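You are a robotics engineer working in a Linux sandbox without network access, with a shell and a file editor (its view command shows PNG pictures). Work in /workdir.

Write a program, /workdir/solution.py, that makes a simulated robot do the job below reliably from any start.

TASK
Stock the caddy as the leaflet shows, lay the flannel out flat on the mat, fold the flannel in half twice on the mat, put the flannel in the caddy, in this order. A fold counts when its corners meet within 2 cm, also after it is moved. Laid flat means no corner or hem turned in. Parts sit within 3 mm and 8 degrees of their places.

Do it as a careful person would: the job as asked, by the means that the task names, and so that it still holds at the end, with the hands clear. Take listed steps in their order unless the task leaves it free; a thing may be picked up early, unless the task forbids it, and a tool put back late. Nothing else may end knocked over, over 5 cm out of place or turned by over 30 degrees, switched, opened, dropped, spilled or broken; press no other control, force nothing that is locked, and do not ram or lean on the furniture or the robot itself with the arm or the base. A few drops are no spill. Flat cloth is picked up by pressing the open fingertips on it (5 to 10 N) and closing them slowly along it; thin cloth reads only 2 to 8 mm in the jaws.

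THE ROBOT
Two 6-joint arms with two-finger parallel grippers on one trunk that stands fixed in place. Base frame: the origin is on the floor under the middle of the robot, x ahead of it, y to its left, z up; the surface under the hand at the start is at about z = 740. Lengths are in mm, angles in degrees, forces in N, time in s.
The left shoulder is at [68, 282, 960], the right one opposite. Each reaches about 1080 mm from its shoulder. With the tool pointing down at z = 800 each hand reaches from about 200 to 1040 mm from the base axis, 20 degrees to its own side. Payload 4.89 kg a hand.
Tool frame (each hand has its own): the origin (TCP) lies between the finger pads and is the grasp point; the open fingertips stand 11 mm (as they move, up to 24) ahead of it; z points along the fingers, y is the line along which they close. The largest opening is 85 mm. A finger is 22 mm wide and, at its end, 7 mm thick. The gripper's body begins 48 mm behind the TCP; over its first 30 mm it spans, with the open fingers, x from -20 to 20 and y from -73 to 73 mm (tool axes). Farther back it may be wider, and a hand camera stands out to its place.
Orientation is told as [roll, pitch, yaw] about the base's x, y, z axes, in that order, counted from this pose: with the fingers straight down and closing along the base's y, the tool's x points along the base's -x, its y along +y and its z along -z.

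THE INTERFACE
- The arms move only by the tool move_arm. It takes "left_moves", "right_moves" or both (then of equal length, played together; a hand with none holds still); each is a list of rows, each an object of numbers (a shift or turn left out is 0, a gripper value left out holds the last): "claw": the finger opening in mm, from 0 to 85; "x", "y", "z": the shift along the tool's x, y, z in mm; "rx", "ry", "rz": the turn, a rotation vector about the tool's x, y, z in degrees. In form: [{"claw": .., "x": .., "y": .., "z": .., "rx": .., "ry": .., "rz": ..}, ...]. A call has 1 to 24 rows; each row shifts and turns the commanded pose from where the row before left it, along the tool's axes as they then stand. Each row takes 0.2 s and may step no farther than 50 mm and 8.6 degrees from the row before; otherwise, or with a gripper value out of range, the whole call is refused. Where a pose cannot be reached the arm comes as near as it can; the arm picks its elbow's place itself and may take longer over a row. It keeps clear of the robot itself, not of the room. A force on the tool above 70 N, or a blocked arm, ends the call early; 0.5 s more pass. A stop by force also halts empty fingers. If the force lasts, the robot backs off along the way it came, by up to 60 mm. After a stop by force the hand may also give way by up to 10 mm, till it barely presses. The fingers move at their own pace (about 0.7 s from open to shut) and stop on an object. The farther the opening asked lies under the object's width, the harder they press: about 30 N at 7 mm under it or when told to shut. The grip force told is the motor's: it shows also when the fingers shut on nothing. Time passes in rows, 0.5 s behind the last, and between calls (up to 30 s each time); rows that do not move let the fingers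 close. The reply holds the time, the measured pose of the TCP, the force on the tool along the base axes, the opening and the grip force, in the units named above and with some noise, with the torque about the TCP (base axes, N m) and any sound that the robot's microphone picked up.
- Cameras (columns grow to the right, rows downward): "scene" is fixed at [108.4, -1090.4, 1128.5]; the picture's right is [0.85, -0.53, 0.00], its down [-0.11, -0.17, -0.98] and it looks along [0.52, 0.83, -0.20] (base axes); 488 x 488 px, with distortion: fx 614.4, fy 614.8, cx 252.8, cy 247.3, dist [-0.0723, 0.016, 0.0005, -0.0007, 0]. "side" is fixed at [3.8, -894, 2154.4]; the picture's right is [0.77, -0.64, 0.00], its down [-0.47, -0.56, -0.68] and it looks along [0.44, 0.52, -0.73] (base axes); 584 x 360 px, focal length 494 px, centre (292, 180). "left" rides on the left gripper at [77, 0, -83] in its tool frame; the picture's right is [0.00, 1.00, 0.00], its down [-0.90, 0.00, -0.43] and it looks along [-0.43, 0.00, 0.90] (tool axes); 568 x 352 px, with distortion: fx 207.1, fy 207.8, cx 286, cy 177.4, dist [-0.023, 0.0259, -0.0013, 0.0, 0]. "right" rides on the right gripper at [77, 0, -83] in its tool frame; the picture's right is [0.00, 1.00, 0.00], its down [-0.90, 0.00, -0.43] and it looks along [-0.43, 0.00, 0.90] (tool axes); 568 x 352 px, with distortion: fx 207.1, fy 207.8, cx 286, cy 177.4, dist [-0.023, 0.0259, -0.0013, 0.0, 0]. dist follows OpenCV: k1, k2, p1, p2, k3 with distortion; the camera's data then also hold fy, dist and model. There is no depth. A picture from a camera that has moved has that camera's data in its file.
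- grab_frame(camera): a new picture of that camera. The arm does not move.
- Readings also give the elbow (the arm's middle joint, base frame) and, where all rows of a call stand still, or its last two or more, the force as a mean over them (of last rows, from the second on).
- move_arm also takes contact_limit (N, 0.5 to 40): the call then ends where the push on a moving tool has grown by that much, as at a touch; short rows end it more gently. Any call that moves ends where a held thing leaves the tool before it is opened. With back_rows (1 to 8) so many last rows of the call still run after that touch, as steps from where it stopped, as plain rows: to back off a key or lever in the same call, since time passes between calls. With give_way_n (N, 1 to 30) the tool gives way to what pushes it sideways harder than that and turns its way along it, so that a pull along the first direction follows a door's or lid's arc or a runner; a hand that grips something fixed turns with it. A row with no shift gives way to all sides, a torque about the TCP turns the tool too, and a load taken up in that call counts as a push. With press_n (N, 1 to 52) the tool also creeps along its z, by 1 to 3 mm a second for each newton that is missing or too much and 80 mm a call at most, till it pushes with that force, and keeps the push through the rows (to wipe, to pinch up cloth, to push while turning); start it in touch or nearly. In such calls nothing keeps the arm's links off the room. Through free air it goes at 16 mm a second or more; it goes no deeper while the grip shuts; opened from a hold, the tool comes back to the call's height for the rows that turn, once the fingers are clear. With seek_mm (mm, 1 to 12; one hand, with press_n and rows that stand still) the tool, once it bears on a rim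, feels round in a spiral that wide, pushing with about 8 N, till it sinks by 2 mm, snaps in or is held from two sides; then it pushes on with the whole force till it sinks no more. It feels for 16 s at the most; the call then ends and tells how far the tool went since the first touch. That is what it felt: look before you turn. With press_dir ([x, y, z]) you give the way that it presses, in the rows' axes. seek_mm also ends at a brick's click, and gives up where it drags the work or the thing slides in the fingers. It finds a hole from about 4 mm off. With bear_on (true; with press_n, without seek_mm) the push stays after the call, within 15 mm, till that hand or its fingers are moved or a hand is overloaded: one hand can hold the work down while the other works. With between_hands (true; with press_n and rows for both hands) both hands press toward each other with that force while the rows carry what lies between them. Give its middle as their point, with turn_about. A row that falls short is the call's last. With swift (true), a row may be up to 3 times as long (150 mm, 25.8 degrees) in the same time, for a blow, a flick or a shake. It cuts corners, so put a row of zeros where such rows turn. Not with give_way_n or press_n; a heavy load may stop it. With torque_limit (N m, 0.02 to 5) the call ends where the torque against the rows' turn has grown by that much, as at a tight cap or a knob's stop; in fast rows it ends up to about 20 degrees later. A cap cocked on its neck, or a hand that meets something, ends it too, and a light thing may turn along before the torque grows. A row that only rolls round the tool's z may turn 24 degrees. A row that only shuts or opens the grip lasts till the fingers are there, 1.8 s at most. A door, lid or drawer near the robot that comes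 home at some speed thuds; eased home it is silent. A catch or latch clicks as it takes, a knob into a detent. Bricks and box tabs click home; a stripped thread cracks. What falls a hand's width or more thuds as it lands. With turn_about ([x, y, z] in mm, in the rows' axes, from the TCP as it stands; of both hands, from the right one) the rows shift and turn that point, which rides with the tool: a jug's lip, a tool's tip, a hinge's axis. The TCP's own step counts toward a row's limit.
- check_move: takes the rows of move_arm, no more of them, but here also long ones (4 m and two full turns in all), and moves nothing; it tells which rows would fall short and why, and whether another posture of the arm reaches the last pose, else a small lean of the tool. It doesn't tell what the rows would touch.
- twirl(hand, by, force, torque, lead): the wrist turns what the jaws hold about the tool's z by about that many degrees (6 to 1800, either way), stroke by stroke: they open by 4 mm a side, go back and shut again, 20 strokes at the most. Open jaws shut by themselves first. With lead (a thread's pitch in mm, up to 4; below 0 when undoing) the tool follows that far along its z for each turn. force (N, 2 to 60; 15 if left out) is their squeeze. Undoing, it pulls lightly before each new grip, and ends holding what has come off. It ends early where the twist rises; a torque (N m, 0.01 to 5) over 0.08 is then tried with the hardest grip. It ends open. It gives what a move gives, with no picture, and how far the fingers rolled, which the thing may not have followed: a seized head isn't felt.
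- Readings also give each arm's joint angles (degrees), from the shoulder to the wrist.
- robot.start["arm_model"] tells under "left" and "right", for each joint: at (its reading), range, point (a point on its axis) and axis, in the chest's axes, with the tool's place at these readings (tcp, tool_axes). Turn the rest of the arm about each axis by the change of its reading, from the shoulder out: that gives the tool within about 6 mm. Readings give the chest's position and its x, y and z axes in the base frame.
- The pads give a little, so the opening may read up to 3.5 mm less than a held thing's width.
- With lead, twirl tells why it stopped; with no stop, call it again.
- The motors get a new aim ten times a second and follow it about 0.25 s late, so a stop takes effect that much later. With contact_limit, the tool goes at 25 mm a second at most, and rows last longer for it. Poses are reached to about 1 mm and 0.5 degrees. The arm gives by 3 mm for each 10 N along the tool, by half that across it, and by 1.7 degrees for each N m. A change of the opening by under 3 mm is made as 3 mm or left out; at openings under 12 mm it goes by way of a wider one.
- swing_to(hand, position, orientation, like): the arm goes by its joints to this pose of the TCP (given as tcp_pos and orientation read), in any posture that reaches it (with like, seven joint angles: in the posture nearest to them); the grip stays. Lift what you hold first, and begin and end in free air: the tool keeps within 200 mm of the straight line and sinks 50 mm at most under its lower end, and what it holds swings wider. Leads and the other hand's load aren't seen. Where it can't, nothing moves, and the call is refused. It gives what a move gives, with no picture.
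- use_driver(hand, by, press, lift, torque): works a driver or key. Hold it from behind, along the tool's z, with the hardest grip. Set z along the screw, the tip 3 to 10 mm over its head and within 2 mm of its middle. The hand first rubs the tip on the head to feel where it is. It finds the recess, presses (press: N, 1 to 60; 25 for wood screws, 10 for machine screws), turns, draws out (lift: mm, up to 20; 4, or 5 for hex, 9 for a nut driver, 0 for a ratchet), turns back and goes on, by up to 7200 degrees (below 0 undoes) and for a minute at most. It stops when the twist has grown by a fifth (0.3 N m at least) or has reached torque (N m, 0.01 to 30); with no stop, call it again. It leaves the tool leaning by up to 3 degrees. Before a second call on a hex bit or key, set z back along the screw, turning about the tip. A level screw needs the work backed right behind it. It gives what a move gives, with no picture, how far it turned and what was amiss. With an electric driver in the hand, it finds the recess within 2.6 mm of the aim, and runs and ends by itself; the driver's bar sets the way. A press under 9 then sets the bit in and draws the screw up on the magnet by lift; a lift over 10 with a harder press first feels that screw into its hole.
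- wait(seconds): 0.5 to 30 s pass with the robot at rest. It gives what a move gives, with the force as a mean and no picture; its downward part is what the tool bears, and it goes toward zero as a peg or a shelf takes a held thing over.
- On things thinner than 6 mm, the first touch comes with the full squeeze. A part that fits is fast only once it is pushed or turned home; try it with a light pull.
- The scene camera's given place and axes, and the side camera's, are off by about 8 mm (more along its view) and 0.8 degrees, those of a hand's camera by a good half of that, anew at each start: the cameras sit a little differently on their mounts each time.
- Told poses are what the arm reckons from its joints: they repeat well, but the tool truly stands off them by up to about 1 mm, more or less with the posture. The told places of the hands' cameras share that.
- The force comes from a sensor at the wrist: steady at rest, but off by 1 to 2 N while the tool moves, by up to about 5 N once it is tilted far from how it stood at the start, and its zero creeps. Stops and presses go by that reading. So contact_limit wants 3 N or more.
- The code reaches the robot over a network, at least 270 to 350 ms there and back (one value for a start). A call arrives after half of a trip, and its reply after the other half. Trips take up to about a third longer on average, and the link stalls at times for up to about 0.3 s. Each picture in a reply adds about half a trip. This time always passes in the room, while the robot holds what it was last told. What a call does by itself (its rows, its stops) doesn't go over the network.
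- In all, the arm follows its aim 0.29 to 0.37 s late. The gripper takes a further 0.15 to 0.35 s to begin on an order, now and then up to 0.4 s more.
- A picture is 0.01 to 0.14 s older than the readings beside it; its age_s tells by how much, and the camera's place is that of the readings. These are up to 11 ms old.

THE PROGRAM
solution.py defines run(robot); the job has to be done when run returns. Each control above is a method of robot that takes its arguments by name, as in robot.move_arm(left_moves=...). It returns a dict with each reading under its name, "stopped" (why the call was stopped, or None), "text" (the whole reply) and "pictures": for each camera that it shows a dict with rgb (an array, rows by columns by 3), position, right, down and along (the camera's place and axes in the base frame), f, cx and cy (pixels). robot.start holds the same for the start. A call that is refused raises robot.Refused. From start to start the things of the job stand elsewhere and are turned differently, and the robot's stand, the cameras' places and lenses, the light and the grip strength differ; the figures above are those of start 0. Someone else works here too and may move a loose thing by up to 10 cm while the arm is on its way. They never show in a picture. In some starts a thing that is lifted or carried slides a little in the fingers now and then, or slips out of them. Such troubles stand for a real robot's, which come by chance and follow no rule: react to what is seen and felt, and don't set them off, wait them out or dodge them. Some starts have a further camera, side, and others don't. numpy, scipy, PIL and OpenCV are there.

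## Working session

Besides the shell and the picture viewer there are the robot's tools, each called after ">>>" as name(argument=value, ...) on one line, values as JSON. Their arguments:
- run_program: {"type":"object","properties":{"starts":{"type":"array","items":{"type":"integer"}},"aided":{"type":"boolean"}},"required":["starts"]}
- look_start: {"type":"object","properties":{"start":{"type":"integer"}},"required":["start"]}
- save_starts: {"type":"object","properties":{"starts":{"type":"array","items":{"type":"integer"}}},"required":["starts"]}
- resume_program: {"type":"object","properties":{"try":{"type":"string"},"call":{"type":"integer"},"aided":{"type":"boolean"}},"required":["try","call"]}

Start 0 reads:
t: 0.0
left_tcp_pos: [695.2, 323.8, 985.6]
left_orientation: [-0.1, 0.0, 0.0]
left_ft_force: [0.0, 0.0, 0.0]
left_wrist_torque: [0.0, 0.0, 0.0]
left_opening: 85.3
left_grasp_force: 0.0
left_joint angles: [-3.5, 21.7, 0.0, 87.2, 108.9, 89.9, -3.5]
left_elbow: [218.0, 423.1, 1355.0]
right_tcp_pos: [627.8, -201.8, 983.6]
right_orientation: [0.0, 0.0, 0.0]
right_ft_force: [0.0, 0.0, 0.0]
right_wrist_torque: [0.0, 0.0, 0.0]
right_opening: 85.3
right_grasp_force: 0.1
right_joint angles: [8.3, 17.4, 0.0, 93.5, 110.9, 90.0, 8.3]
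right_elbow: [185.1, -395.0, 1365.9]
chest position: [0.0, 0.1, 960.0]
chest axes: [[1.0, 0.0, 0.0], [0.0, 1.0, 0.0], [0.0, 0.0, 1.0]]
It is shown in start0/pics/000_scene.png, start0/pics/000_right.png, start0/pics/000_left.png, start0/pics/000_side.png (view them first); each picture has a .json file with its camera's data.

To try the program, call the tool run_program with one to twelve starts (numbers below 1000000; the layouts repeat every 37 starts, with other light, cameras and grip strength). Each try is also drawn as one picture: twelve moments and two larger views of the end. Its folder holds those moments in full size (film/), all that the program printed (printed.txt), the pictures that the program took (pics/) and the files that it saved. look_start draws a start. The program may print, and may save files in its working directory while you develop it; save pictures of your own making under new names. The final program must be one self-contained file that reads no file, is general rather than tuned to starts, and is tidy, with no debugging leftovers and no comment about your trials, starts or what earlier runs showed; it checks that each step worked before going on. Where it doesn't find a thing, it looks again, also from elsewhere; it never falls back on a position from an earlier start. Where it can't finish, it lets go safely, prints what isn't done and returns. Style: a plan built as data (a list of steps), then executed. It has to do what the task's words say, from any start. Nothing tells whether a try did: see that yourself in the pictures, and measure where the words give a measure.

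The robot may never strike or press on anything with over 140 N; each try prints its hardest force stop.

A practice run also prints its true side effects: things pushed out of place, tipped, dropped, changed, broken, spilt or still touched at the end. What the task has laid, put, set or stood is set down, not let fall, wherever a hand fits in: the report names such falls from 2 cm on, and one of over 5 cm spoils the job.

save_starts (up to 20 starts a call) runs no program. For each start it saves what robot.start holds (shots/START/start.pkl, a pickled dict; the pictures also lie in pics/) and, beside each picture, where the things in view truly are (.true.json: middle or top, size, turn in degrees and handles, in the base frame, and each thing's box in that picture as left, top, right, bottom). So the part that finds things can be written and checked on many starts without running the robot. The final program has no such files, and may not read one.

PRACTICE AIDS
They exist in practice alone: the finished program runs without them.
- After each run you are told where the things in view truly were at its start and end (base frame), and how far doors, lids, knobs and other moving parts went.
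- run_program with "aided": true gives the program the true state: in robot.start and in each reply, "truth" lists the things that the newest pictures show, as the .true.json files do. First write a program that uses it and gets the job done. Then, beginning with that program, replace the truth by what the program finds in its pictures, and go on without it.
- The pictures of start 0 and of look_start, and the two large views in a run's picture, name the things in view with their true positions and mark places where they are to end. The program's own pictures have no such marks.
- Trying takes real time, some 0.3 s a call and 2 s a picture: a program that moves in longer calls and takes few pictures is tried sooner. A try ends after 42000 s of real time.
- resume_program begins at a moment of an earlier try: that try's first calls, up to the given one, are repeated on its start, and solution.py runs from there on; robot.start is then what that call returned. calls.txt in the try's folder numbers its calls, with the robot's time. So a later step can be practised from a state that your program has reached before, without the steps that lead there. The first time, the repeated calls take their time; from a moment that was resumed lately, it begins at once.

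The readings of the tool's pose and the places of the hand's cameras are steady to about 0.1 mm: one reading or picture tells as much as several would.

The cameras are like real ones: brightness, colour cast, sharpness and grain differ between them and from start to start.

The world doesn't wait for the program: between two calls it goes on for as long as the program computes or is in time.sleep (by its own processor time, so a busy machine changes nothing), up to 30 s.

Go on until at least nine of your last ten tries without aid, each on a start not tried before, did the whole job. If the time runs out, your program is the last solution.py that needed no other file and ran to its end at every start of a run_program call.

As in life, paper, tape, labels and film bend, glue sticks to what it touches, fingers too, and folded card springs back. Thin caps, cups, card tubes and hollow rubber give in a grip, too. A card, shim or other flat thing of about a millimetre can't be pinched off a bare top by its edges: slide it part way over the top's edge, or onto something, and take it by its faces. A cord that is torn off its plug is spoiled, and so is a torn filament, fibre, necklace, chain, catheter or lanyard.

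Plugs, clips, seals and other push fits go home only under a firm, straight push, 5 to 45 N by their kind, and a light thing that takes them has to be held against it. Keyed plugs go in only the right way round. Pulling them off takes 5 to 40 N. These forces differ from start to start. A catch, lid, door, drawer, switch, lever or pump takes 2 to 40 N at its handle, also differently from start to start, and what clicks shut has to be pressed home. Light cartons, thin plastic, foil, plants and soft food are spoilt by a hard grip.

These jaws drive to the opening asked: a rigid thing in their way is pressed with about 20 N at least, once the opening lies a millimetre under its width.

```bash
cd /workdir; ls -laR . | head -50; nproc; free -g; python3 -c "import sys, numpy, scipy, cv2, PIL; print(sys.version, numpy.__version__, scipy.__version__, cv2.__version__, PIL.__version__)"
```

```text
.:
total 16
drwxr-xr-x  4 agent agent 4096 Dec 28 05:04 .
drwxr-xr-x 22 root  root  4096 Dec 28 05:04 ..
drwxr-xr-x  2 agent agent 4096 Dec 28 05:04 pics
drwxr-xr-x  3 agent agent 4096 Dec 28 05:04 start0

./pics:
total 8
drwxr-xr-x 2 agent agent 4096 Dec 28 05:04 .
drwxr-xr-x 4 agent agent 4096 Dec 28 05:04 ..

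./start0:
total 12
drwxr-xr-x 3 agent agent 4096 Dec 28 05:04 .
drwxr-xr-x 4 agent agent 4096 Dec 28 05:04 ..
drwxr-xr-x 2 agent agent 4096 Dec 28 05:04 pics

./start0/pics:
total 1200
drwxr-xr-x 2 agent agent   4096 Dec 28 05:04 .
drwxr-xr-x 3 agent agent   4096 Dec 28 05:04 ..
-rw-r--r-- 1 agent agent    270 Jan  1  1970 000_left.json
-rw-r--r-- 1 agent agent 231280 Jan  1  1970 000_left.png
-rw-r--r-- 1 agent agent    269 Jan  1  1970 000_right.json
-rw-r--r-- 1 agent agent 289137 Jan  1  1970 000_right.png
-rw-r--r-- 1 agent agent    274 Jan  1  1970 000_scene.json
-rw-r--r-- 1 agent agent 380602 Jan  1  1970 000_scene.png
-rw-r--r-- 1 agent agent    194 Jan  1  1970 000_side.json
-rw-r--r-- 1 agent agent 297879 Jan  1  1970 000_side.png
2
               total        used        free      shared  buff/cache   available
Mem:               3           0           3           0           0           3
Swap:              0           0           0
3.13.15 (main, Aug  5 2026, 12:25:43) [GCC 15.3.0] 2.3.5 1.16.1 4.12.0 12.3.0
```

View /workdir/start0/pics/000_scene.png

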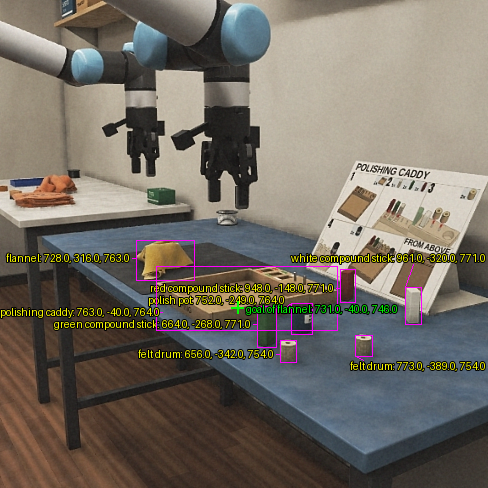

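View /workdir/start0/pics/000_right.png

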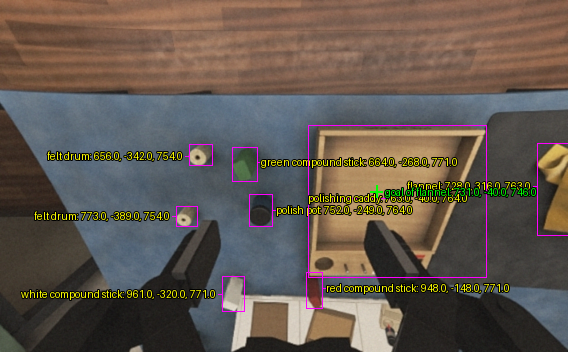

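View /workdir/start0/pics/000_left.png

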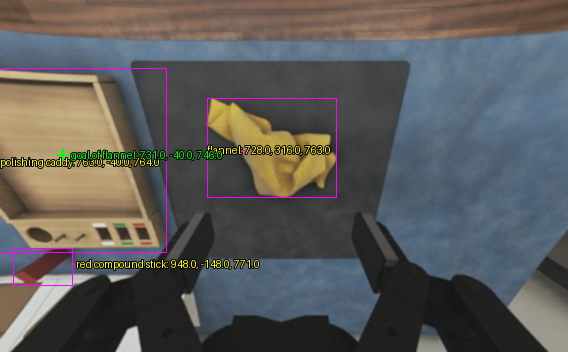

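View /workdir/start0/pics/000_side.png

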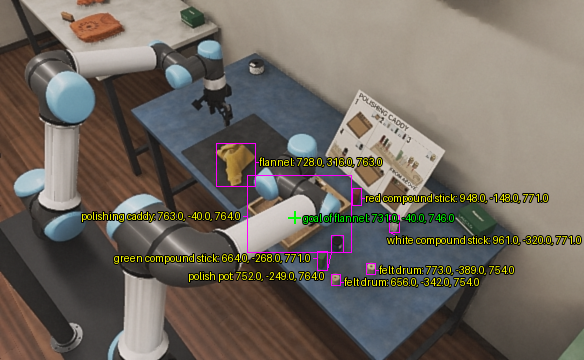

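>>> save_starts(starts=[0,1,2,3,4,5,6,7,8,9,10,11,12,13,14,15,16,17,18,19])

```text
shots/0: start.pkl, pics/000_scene.true.json, pics/000_right.true.json, pics/000_left.true.json, pics/000_side.true.json
shots/1: start.pkl, pics/000_scene.true.json, pics/000_right.true.json, pics/000_left.true.json, pics/000_side.true.json
shots/2: start.pkl, pics/000_scene.true.json, pics/000_right.true.json, pics/000_left.true.json, pics/000_side.true.json
shots/3: start.pkl, pics/000_scene.true.json, pics/000_right.true.json, pics/000_left.true.json, pics/000_side.true.json
shots/4: start.pkl, pics/000_scene.true.json, pics/000_right.true.json, pics/000_left.true.json, pics/000_side.true.json
shots/5: start.pkl, pics/000_scene.true.json, pics/000_right.true.json, pics/000_left.true.json, pics/000_side.true.json
shots/6: start.pkl, pics/000_scene.true.json, pics/000_right.true.json, pics/000_left.true.json, pics/000_side.true.json
shots/7: start.pkl, pics/000_scene.true.json, pics/000_right.true.json, pics/000_left.true.json, pics/000_side.true.json
shots/8: start.pkl, pics/000_scene.true.json, pics/000_right.true.json, pics/000_left.true.json, pics/000_side.true.json
shots/9: start.pkl, pics/000_scene.true.json, pics/000_right.true.json, pics/000_left.true.json, pics/000_side.true.json
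shots/10: start.pkl, pics/000_scene.true.json, pics/000_right.true.json, pics/000_left.true.json, pics/000_side.true.json
shots/11: start.pkl, pics/000_scene.true.json, pics/000_right.true.json, pics/000_left.true.json, pics/000_side.true.json
shots/12: start.pkl, pics/000_scene.true.json, pics/000_right.true.json, pics/000_left.true.json, pics/000_side.true.json
shots/13: start.pkl, pics/000_scene.true.json, pics/000_right.true.json, pics/000_left.true.json, pics/000_side.true.json
shots/14: start.pkl, pics/000_scene.true.json, pics/000_right.true.json, pics/000_left.true.json, pics/000_side.true.json
shots/15: start.pkl, pics/000_scene.true.json, pics/000_right.true.json, pics/000_left.true.json, pics/000_side.true.json
shots/16: start.pkl, pics/000_scene.true.json, pics/000_right.true.json, pics/000_left.true.json, pics/000_side.true.json
shots/17: start.pkl, pics/000_scene.true.json, pics/000_right.true.json, pics/000_left.true.json, pics/000_side.true.json
shots/18: start.pkl, pics/000_scene.true.json, pics/000_right.true.json, pics/000_left.true.json, pics/000_side.true.json
shots/19: start.pkl, pics/000_scene.true.json, pics/000_right.true.json, pics/000_left.true.json, pics/000_side.true.json
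```

```bash
cd /workdir; cat start0/pics/*.json; ls -R shots | head -40; pip list 2>/dev/null
```

```text
{"position": [618.5, 323.9, 1068.6], "right": [-0.0004, 1.0, -0.0007], "down": [0.9027, 0.0007, 0.4302], "along": [0.4302, -0.0004, -0.9027], "f": 207.1, "cx": 286.0, "cy": 177.4, "fy": 207.8, "dist": [-0.023, 0.0259, -0.0013, 0.0, 0], "model": "radial", "age_s": 0.019}{"position": [551.4, -201.9, 1066.5], "right": [-0.0004, 1.0, 0.0006], "down": [0.9027, 0.0001, 0.4302], "along": [0.4302, 0.0006, -0.9027], "f": 207.1, "cx": 286.0, "cy": 177.4, "fy": 207.8, "dist": [-0.023, 0.0259, -0.0013, 0.0, 0], "model": "radial", "age_s": 0.021}{"position": [108.4, -1090.4, 1128.5], "right": [0.847, -0.5315, 0.0], "down": [-0.108, -0.1721, -0.9791], "along": [0.5204, 0.8294, -0.2032], "f": 614.4, "cx": 252.8, "cy": 247.3, "fy": 614.8, "dist": [-0.0723, 0.016, 0.0005, -0.0007, 0], "model": "radial", "age_s": 0.029}{"position": [3.8, -894.0, 2154.4], "right": [0.7677, -0.6409, 0.0], "down": [-0.4697, -0.5626, -0.6803], "along": [0.436, 0.5223, -0.7329], "f": 494.5, "cx": 292.0, "cy": 180.0, "age_s": 0.028}shots:
0
1
10
11
12
13
14
15
16
17
18
19
2
3
4
5
6
7
8
9

shots/0:
pics
start.pkl

shots/0/pics:
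000_left.json
000_left.png
000_left.true.json
000_right.json
000_right.png
000_right.true.json
000_scene.json
000_scene.png
000_scene.true.json
000_side.json
000_side.png
000_side.true.json
```

```bash
cd /workdir; for f in shots/0/pics/*.true.json; do echo $f; cat $f; echo; done; python3 -c "
import pickle
d=pickle.load(open('shots/0/start.pkl','rb'))
for k,v in d.items():
    if k=='pictures':
        for c,p in v.items(): print(c,{a:(b if a!='rgb' else b.shape) for a,b in p.items()})
    else: print(k,repr(v))
"
```

```text
shots/0/pics/000_left.true.json
{"time_s": 0.0, "things": [{"name": "red compound stick", "centre": [948.0, -148.0, 771.0], "size": [20.0, 30.0, 62.0], "yaw": -65.0, "tilt": 0, "foot_top_z": [740.0, 802.0], "box": [13, 248, 72, 285]}, {"name": "green compound stick", "centre": [664.0, -268.0, 771.0], "size": [20.0, 30.0, 62.0], "yaw": -72.0, "tilt": 0, "foot_top_z": [740.0, 802.0]}, {"name": "white compound stick", "centre": [961.0, -320.0, 771.0], "size": [20.0, 30.0, 62.0], "yaw": -30.0, "tilt": 0, "foot_top_z": [740.0, 802.0]}, {"name": "felt drum", "centre": [656.0, -342.0, 754.0], "size": [26.0, 25.0, 28.0], "yaw": 177.0, "tilt": 0, "foot_top_z": [740.0, 768.0]}, {"name": "felt drum", "centre": [773.0, -389.0, 754.0], "size": [26.0, 25.0, 28.0], "yaw": -153.0, "tilt": 0, "foot_top_z": [740.0, 768.0]}, {"name": "polish pot", "centre": [752.0, -249.0, 764.0], "size": [36.0, 36.0, 48.0], "yaw": 49.0, "tilt": 0, "foot_top_z": [740.0, 788.0]}, {"name": "flannel", "centre": [728.0, 316.0, 763.0], "corners": [[696.0, 395.0, 753.0], [642.0, 215.0, 743.0], [678.0, 204.0, 747.0], [791.0, 393.0, 751.0]], "top_z": 803.0, "own_corners": [[791.0, 393.0, 751.0], [718.0, 330.0, 743.0], [642.0, 215.0, 743.0], [773.0, 291.0, 744.0]], "lies_open": 0.18, "box":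 [207, 98, 336, 197]}, {"name": "mat", "top": [783.0, 305.0, 742.0], "size": [396.0, 376.0], "yaw": -90.0}, {"name": "caddy", "top": [731.0, -40.0, 746.0], "size": [218.0, 218.0], "yaw": -90.0}, {"name": "polishing caddy", "centre": [763.0, -40.0, 764.0], "size": [236.0, 300.0, 48.0], "yaw": -90.0, "tilt": 0, "foot_top_z": [740.0, 788.0], "box": [-22, 68, 166, 252]}]}
shots/0/pics/000_right.true.json
{"time_s": 0.0, "things": [{"name": "red compound stick", "centre": [948.0, -148.0, 771.0], "size": [20.0, 30.0, 62.0], "yaw": -65.0, "tilt": 0, "foot_top_z": [740.0, 802.0], "box": [306, 272, 322, 308]}, {"name": "green compound stick", "centre": [664.0, -268.0, 771.0], "size": [20.0, 30.0, 62.0], "yaw": -72.0, "tilt": 0, "foot_top_z": [740.0, 802.0], "box": [232, 147, 257, 181]}, {"name": "white compound stick", "centre": [961.0, -320.0, 771.0], "size": [20.0, 30.0, 62.0], "yaw": -30.0, "tilt": 0, "foot_top_z": [740.0, 802.0], "box": [222, 276, 244, 311]}, {"name": "felt drum", "centre": [656.0, -342.0, 754.0], "size": [26.0, 25.0, 28.0], "yaw": 177.0, "tilt": 0, "foot_top_z": [740.0, 768.0], "box": [189, 144, 212, 165]}, {"name": "felt drum", "centre": [773.0, -389.0, 754.0], "size": [26.0, 25.0, 28.0], "yaw": -153.0, "tilt": 0, "foot_top_z": [740.0, 768.0], "box": [176, 206, 197, 226]}, {"name": "polish pot", "centre": [752.0, -249.0, 764.0], "size": [36.0, 36.0, 48.0], "yaw": 49.0, "tilt": 0, "foot_top_z": [740.0, 788.0], "box": [249, 194, 272, 226]}, {"name": "flannel", "centre": [728.0, 316.0, 763.0], "corners": [[696.0, 395.0, 753.0], [642.0, 215.0, 743.0], [678.0, 204.0, 747.0], [791.0, 393.0, 751.0]], "top_z": 803.0, "own_corners": [[791.0, 393.0, 751.0], [718.0, 330.0, 743.0], [642.0, 215.0, 743.0], [773.0, 291.0, 744.0]], "lies_open": 0.18, "box": [537, 143, 590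, 235]}, {"name": "mat", "top": [783.0, 305.0, 742.0], "size": [396.0, 376.0], "yaw": -90.0}, {"name": "caddy", "top": [731.0, -40.0, 746.0], "size": [218.0, 218.0], "yaw": -90.0}, {"name": "polishing caddy", "centre": [763.0, -40.0, 764.0], "size": [236.0, 300.0, 48.0], "yaw": -90.0, "tilt": 0, "foot_top_z": [740.0, 788.0], "box": [308, 125, 486, 277]}]}
shots/0/pics/000_scene.true.json
{"time_s": 0.0, "things": [{"name": "red compound stick", "centre": [948.0, -148.0, 771.0], "size": [20.0, 30.0, 62.0], "yaw": -65.0, "tilt": 0, "foot_top_z": [740.0, 802.0], "box": [340, 269, 355, 302]}, {"name": "green compound stick", "centre": [664.0, -268.0, 771.0], "size": [20.0, 30.0, 62.0], "yaw": -72.0, "tilt": 0, "foot_top_z": [740.0, 802.0], "box": [257, 306, 276, 347]}, {"name": "white compound stick", "centre": [961.0, -320.0, 771.0], "size": [20.0, 30.0, 62.0], "yaw": -30.0, "tilt": 0, "foot_top_z": [740.0, 802.0], "box": [405, 287, 421, 324]}, {"name": "felt drum", "centre": [656.0, -342.0, 754.0], "size": [26.0, 25.0, 28.0], "yaw": 177.0, "tilt": 0, "foot_top_z": [740.0, 768.0], "box": [280, 340, 296, 362]}, {"name": "felt drum", "centre": [773.0, -389.0, 754.0], "size": [26.0, 25.0, 28.0], "yaw": -153.0, "tilt": 0, "foot_top_z": [740.0, 768.0], "box": [355, 335, 372, 356]}, {"name": "polish pot", "centre": [752.0, -249.0, 764.0], "size": [36.0, 36.0, 48.0], "yaw": 49.0, "tilt": 0, "foot_top_z": [740.0, 788.0], "box": [291, 303, 312, 334]}, {"name": "flannel", "centre": [728.0, 316.0, 763.0], "corners": [[696.0, 395.0, 753.0], [642.0, 215.0, 743.0], [678.0, 204.0, 747.0], [791.0, 393.0, 751.0]], "top_z": 803.0, "own_corners": [[791.0, 393.0, 751.0], [718.0, 330.0, 743.0], [642.0, 215.0, 743.0], [773.0, 291.0, 744.0]], "lies_open": 0.18, "box": [136, 240, 194, 280]}, {"name":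 "mat", "top": [783.0, 305.0, 742.0], "size": [396.0, 376.0], "yaw": -90.0}, {"name": "caddy", "top": [731.0, -40.0, 746.0], "size": [218.0, 218.0], "yaw": -90.0}, {"name": "polishing caddy", "centre": [763.0, -40.0, 764.0], "size": [236.0, 300.0, 48.0], "yaw": -90.0, "tilt": 0, "foot_top_z": [740.0, 788.0], "box": [156, 266, 337, 330]}]}
shots/0/pics/000_side.true.json
{"time_s": 0.0, "things": [{"name": "red compound stick", "centre": [948.0, -148.0, 771.0], "size": [20.0, 30.0, 62.0], "yaw": -65.0, "tilt": 0, "foot_top_z": [740.0, 802.0], "box": [352, 188, 361, 205]}, {"name": "green compound stick", "centre": [664.0, -268.0, 771.0], "size": [20.0, 30.0, 62.0], "yaw": -72.0, "tilt": 0, "foot_top_z": [740.0, 802.0], "box": [317, 251, 327, 270]}, {"name": "white compound stick", "centre": [961.0, -320.0, 771.0], "size": [20.0, 30.0, 62.0], "yaw": -30.0, "tilt": 0, "foot_top_z": [740.0, 802.0], "box": [389, 215, 399, 232]}, {"name": "felt drum", "centre": [656.0, -342.0, 754.0], "size": [26.0, 25.0, 28.0], "yaw": 177.0, "tilt": 0, "foot_top_z": [740.0, 768.0], "box": [331, 274, 340, 285]}, {"name": "felt drum", "centre": [773.0, -389.0, 754.0], "size": [26.0, 25.0, 28.0], "yaw": -153.0, "tilt": 0, "foot_top_z": [740.0, 768.0], "box": [366, 263, 375, 274]}, {"name": "polish pot", "centre": [752.0, -249.0, 764.0], "size": [36.0, 36.0, 48.0], "yaw": 49.0, "tilt": 0, "foot_top_z": [740.0, 788.0], "box": [331, 235, 343, 252]}, {"name": "flannel", "centre": [728.0, 316.0, 763.0], "corners": [[696.0, 395.0, 753.0], [642.0, 215.0, 743.0], [678.0, 204.0, 747.0], [791.0, 393.0, 751.0]], "top_z": 803.0, "own_corners": [[791.0, 393.0, 751.0], [718.0, 330.0, 743.0], [642.0, 215.0, 743.0], [773.0, 291.0, 744.0]], "lies_open": 0.18, "box": [216, 143, 255, 186]}, {"name": "mat", "top":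 [783.0, 305.0, 742.0], "size": [396.0, 376.0], "yaw": -90.0}, {"name": "caddy", "top": [731.0, -40.0, 746.0], "size": [218.0, 218.0], "yaw": -90.0}, {"name": "polishing caddy", "centre": [763.0, -40.0, 764.0], "size": [236.0, 300.0, 48.0], "yaw": -90.0, "tilt": 0, "foot_top_z": [740.0, 788.0], "box": [247, 175, 351, 252]}]}
stopped None
text 't: 0.0\nleft_tcp_pos: [695.2, 323.8, 985.6]\nleft_orientation: [-0.1, 0.0, 0.0]\nleft_ft_force: [0.0, 0.0, 0.0]\nleft_wrist_torque: [0.0, 0.0, 0.0]\nleft_opening: 85.3\nleft_grasp_force: 0.0\nleft_joint angles: [-3.5, 21.7, 0.0, 87.2, 108.9, 89.9, -3.5]\nleft_elbow: [218.0, 423.1, 1355.0]\nright_tcp_pos: [627.8, -201.8, 983.6]\nright_orientation: [0.0, 0.0, 0.0]\nright_ft_force: [0.0, 0.0, 0.0]\nright_wrist_torque: [0.0, 0.0, 0.0]\nright_opening: 85.3\nright_grasp_force: 0.1\nright_joint angles: [8.3, 17.4, 0.0, 93.5, 110.9, 90.0, 8.3]\nright_elbow: [185.1, -395.0, 1365.9]\nchest position: [0.0, 0.1, 960.0]\nchest axes: [[1.0, 0.0, 0.0], [0.0, 1.0, 0.0], [0.0, 0.0, 1.0]]'
t 0.0
left_tcp_pos [695.2, 323.8, 985.6]
left_orientation [-0.1, 0.0, 0.0]
left_ft_force [0.0, 0.0, 0.0]
left_wrist_torque [0.0, 0.0, 0.0]
left_opening 85.3
left_grasp_force 0.0
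left_joint angles [-3.5, 21.7, 0.0, 87.2, 108.9, 89.9, -3.5]
left_elbow [218.0, 423.1, 1355.0]
right_tcp_pos [627.8, -201.8, 983.6]
right_orientation [0.0, 0.0, 0.0]
right_ft_force [0.0, 0.0, 0.0]
right_wrist_torque [0.0, 0.0, 0.0]
right_opening 85.3
right_grasp_force 0.1
right_joint angles [8.3, 17.4, 0.0, 93.5, 110.9, 90.0, 8.3]
right_elbow [185.1, -395.0, 1365.9]
chest position [0.0, 0.1, 960.0]
chest axes [[1.0, 0.0, 0.0], [0.0, 1.0, 0.0], [0.0, 0.0, 1.0]]
scene {'position': array([  108.4, -1090.4,  1128.5]), 'right': array([ 0.847 , -0.5315,  0.    ]), 'down': array([-0.108 , -0.1721, -0.9791]), 'along': array([ 0.5204,  0.8294, -0.2032]), 'f': 614.4, 'cx': 252.8, 'cy': 247.3, 'fy': 614.8, 'dist': array([-0.0723,  0.016 ,  0.0005, -0.0007,  0.    ]), 'model': 'radial', 'age_s': 0.029, 'rgb': (488, 488, 3)}
right {'position': array([ 551.4, -201.9, 1066.5]), 'right': array([-4.e-04,  1.e+00,  6.e-04]), 'down': array([9.027e-01, 1.000e-04, 4.302e-01]), 'along': array([ 4.302e-01,  6.000e-04, -9.027e-01]), 'f': 207.1, 'cx': 286.0, 'cy': 177.4, 'fy': 207.8, 'dist': array([-0.023 ,  0.0259, -0.0013,  0.    ,  0.    ]), 'model': 'radial', 'age_s': 0.021, 'rgb': (352, 568, 3)}
left {'position': array([ 618.5,  323.9, 1068.6]), 'right': array([-4.e-04,  1.e+00, -7.e-04]), 'down': array([9.027e-01, 7.000e-04, 4.302e-01]), 'along': array([ 4.302e-01, -4.000e-04, -9.027e-01]), 'f': 207.1, 'cx': 286.0, 'cy': 177.4, 'fy': 207.8, 'dist': array([-0.023 ,  0.0259, -0.0013,  0.    ,  0.    ]), 'model': 'radial', 'age_s': 0.019, 'rgb': (352, 568, 3)}
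side {'position': array([   3.8, -894. , 2154.4]), 'right': array([ 0.7677, -0.6409,  0.    ]), 'down': array([-0.4697, -0.5626, -0.6803]), 'along': array([ 0.436 ,  0.5223, -0.7329]), 'f': 494.5, 'cx': 292.0, 'cy': 180.0, 'age_s': 0.028, 'rgb': (360, 584, 3)}
arm_model {'left': {'at': [-3.46, 21.73, 0.0, 87.21, 108.91, 89.94, -3.48], 'range': [[-170.0, 170.0], [-95.0, 112.0], [0.0, 0.0], [2.0, 164.0], [-66.0, 273.0], [-170.0, 170.0], [-175.0, 175.0]], 'point': [[60.0, 420.0, 0.0], [68.3, 282.3, 0.0], [68.3, 282.3, 0.0], [217.5, 422.5, 394.8], [587.6, 444.9, 267.5], [595.3, 318.1, 267.5], [695.0, 324.0, 167.5]], 'axis': [[0.0, 0.0, -1.0], [-0.0603, 0.9982, 0.0], [0.0, 0.0, 0.0], [-0.0603, 0.9982, 0.0], [0.0603, -0.9982, 0.0], [0.9982, 0.0603, -0.0006], [0.0005, 0.0011, 1.0]], 'slides': [False, False, False, False, False, False, False], 'tcp': [695.0, 323.9, 25.4], 'tool_axes': [[-1.0, 0.0004, 0.0005], [0.0004, 1.0, -0.0011], [-0.0005, -0.0011, -1.0]]}, 'right': {'at': [8.28, 17.4, 0.0, 93.51, 110.89, 89.97, 8.29], 'range': [[-170.0, 170.0], [-95.0, 112.0], [0.0, 0.0], [2.0, 164.0], [-66.0, 273.0], [-170.0, 170.0], [-175.0, 175.0]], 'point': [[60.0, -420.0, 0.0], [40.1, -283.4, 0.0], [40.1, -283.4, 0.0], [184.8, -394.8, 405.6], [547.1, -342.0, 265.6], [528.8, -216.3, 265.6], [627.8, -201.9, 165.6]], 'axis': [[0.0, 0.0, 1.0], [-0.144, 0.9896, 0.0], [0.0, 0.0, 0.0], [-0.144, 0.9896, 0.0], [0.144, -0.9896, 0.0], [-0.9896, -0.144, 0.0003], [-0.0004, 0.0005, -1.0]], 'slides': [False, False, False, False, False, False, False], 'tcp': [627.7, -201.8, 23.6], 'tool_axes': [[-1.0, 0.0002, 0.0004], [0.0002, 1.0, 0.0005], [-0.0004, 0.0005, -1.0]]}}
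```

```bash
cd /workdir; mkdir -p v; python3 -c "
from PIL import Image
import glob
for cam,cols,sc in (('scene',4,1),):
  for k in range(2):
    ims=[Image.open(f'shots/{i}/pics/000_{cam}.png') for i in range(k*10,k*10+10)]
    w=max(i.width for i in ims);h=max(i.height for i in ims)
    M=Image.new('RGB',(w*cols,h*3))
    for j,im in enumerate(ims): M.paste(im,((j%cols)*w,(j//cols)*h))
    M.save(f'v/m_{cam}{k}.png'); print(M.size,[i.size for i in ims])
"
```

```text
(1952, 1464) [(488, 488), (488, 488), (488, 488), (488, 488), (488, 488), (488, 488), (488, 488), (488, 488), (488, 488), (488, 488)]
(1952, 1464) [(488, 488), (488, 488), (488, 488), (488, 488), (488, 488), (488, 488), (488, 488), (488, 488), (488, 488), (488, 488)]
```

View /workdir/v/m_scene0.png

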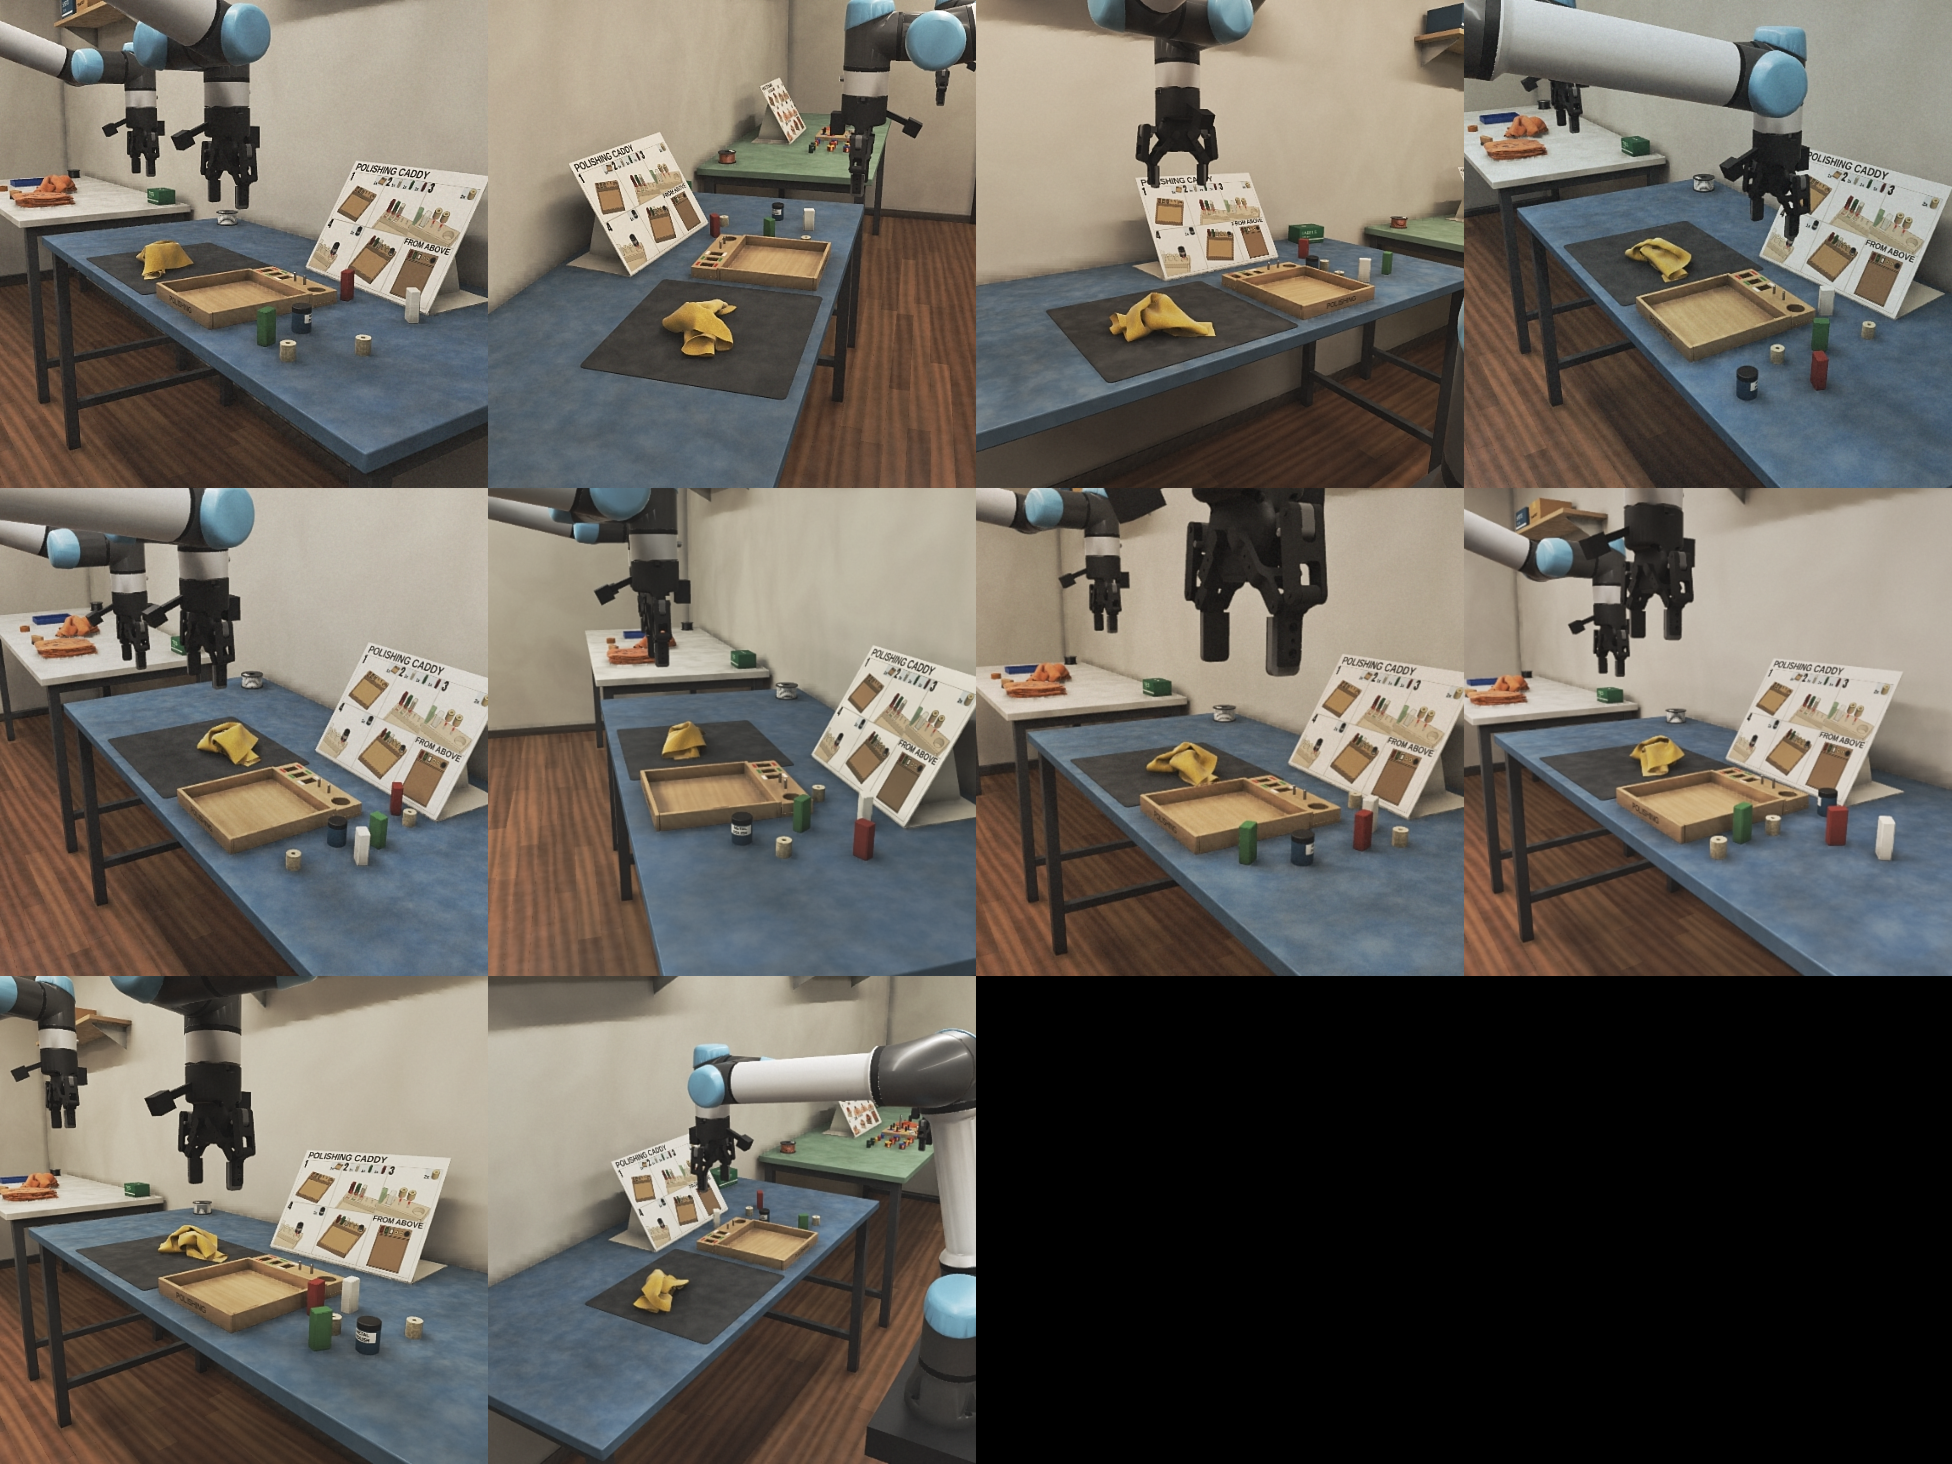

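>>> save_starts(starts=[20,21,22,23,24,25,26])

```text
shots/20: start.pkl, pics/000_scene.true.json, pics/000_right.true.json, pics/000_left.true.json, pics/000_side.true.json
shots/21: start.pkl, pics/000_scene.true.json, pics/000_right.true.json, pics/000_left.true.json, pics/000_side.true.json
shots/22: start.pkl, pics/000_scene.true.json, pics/000_right.true.json, pics/000_left.true.json, pics/000_side.true.json
shots/23: start.pkl, pics/000_scene.true.json, pics/000_right.true.json, pics/000_left.true.json, pics/000_side.true.json
shots/24: start.pkl, pics/000_scene.true.json, pics/000_right.true.json, pics/000_left.true.json, pics/000_side.true.json
shots/25: start.pkl, pics/000_scene.true.json, pics/000_right.true.json, pics/000_left.true.json, pics/000_side.true.json
shots/26: start.pkl, pics/000_scene.true.json, pics/000_right.true.json, pics/000_left.true.json, pics/000_side.true.json
```

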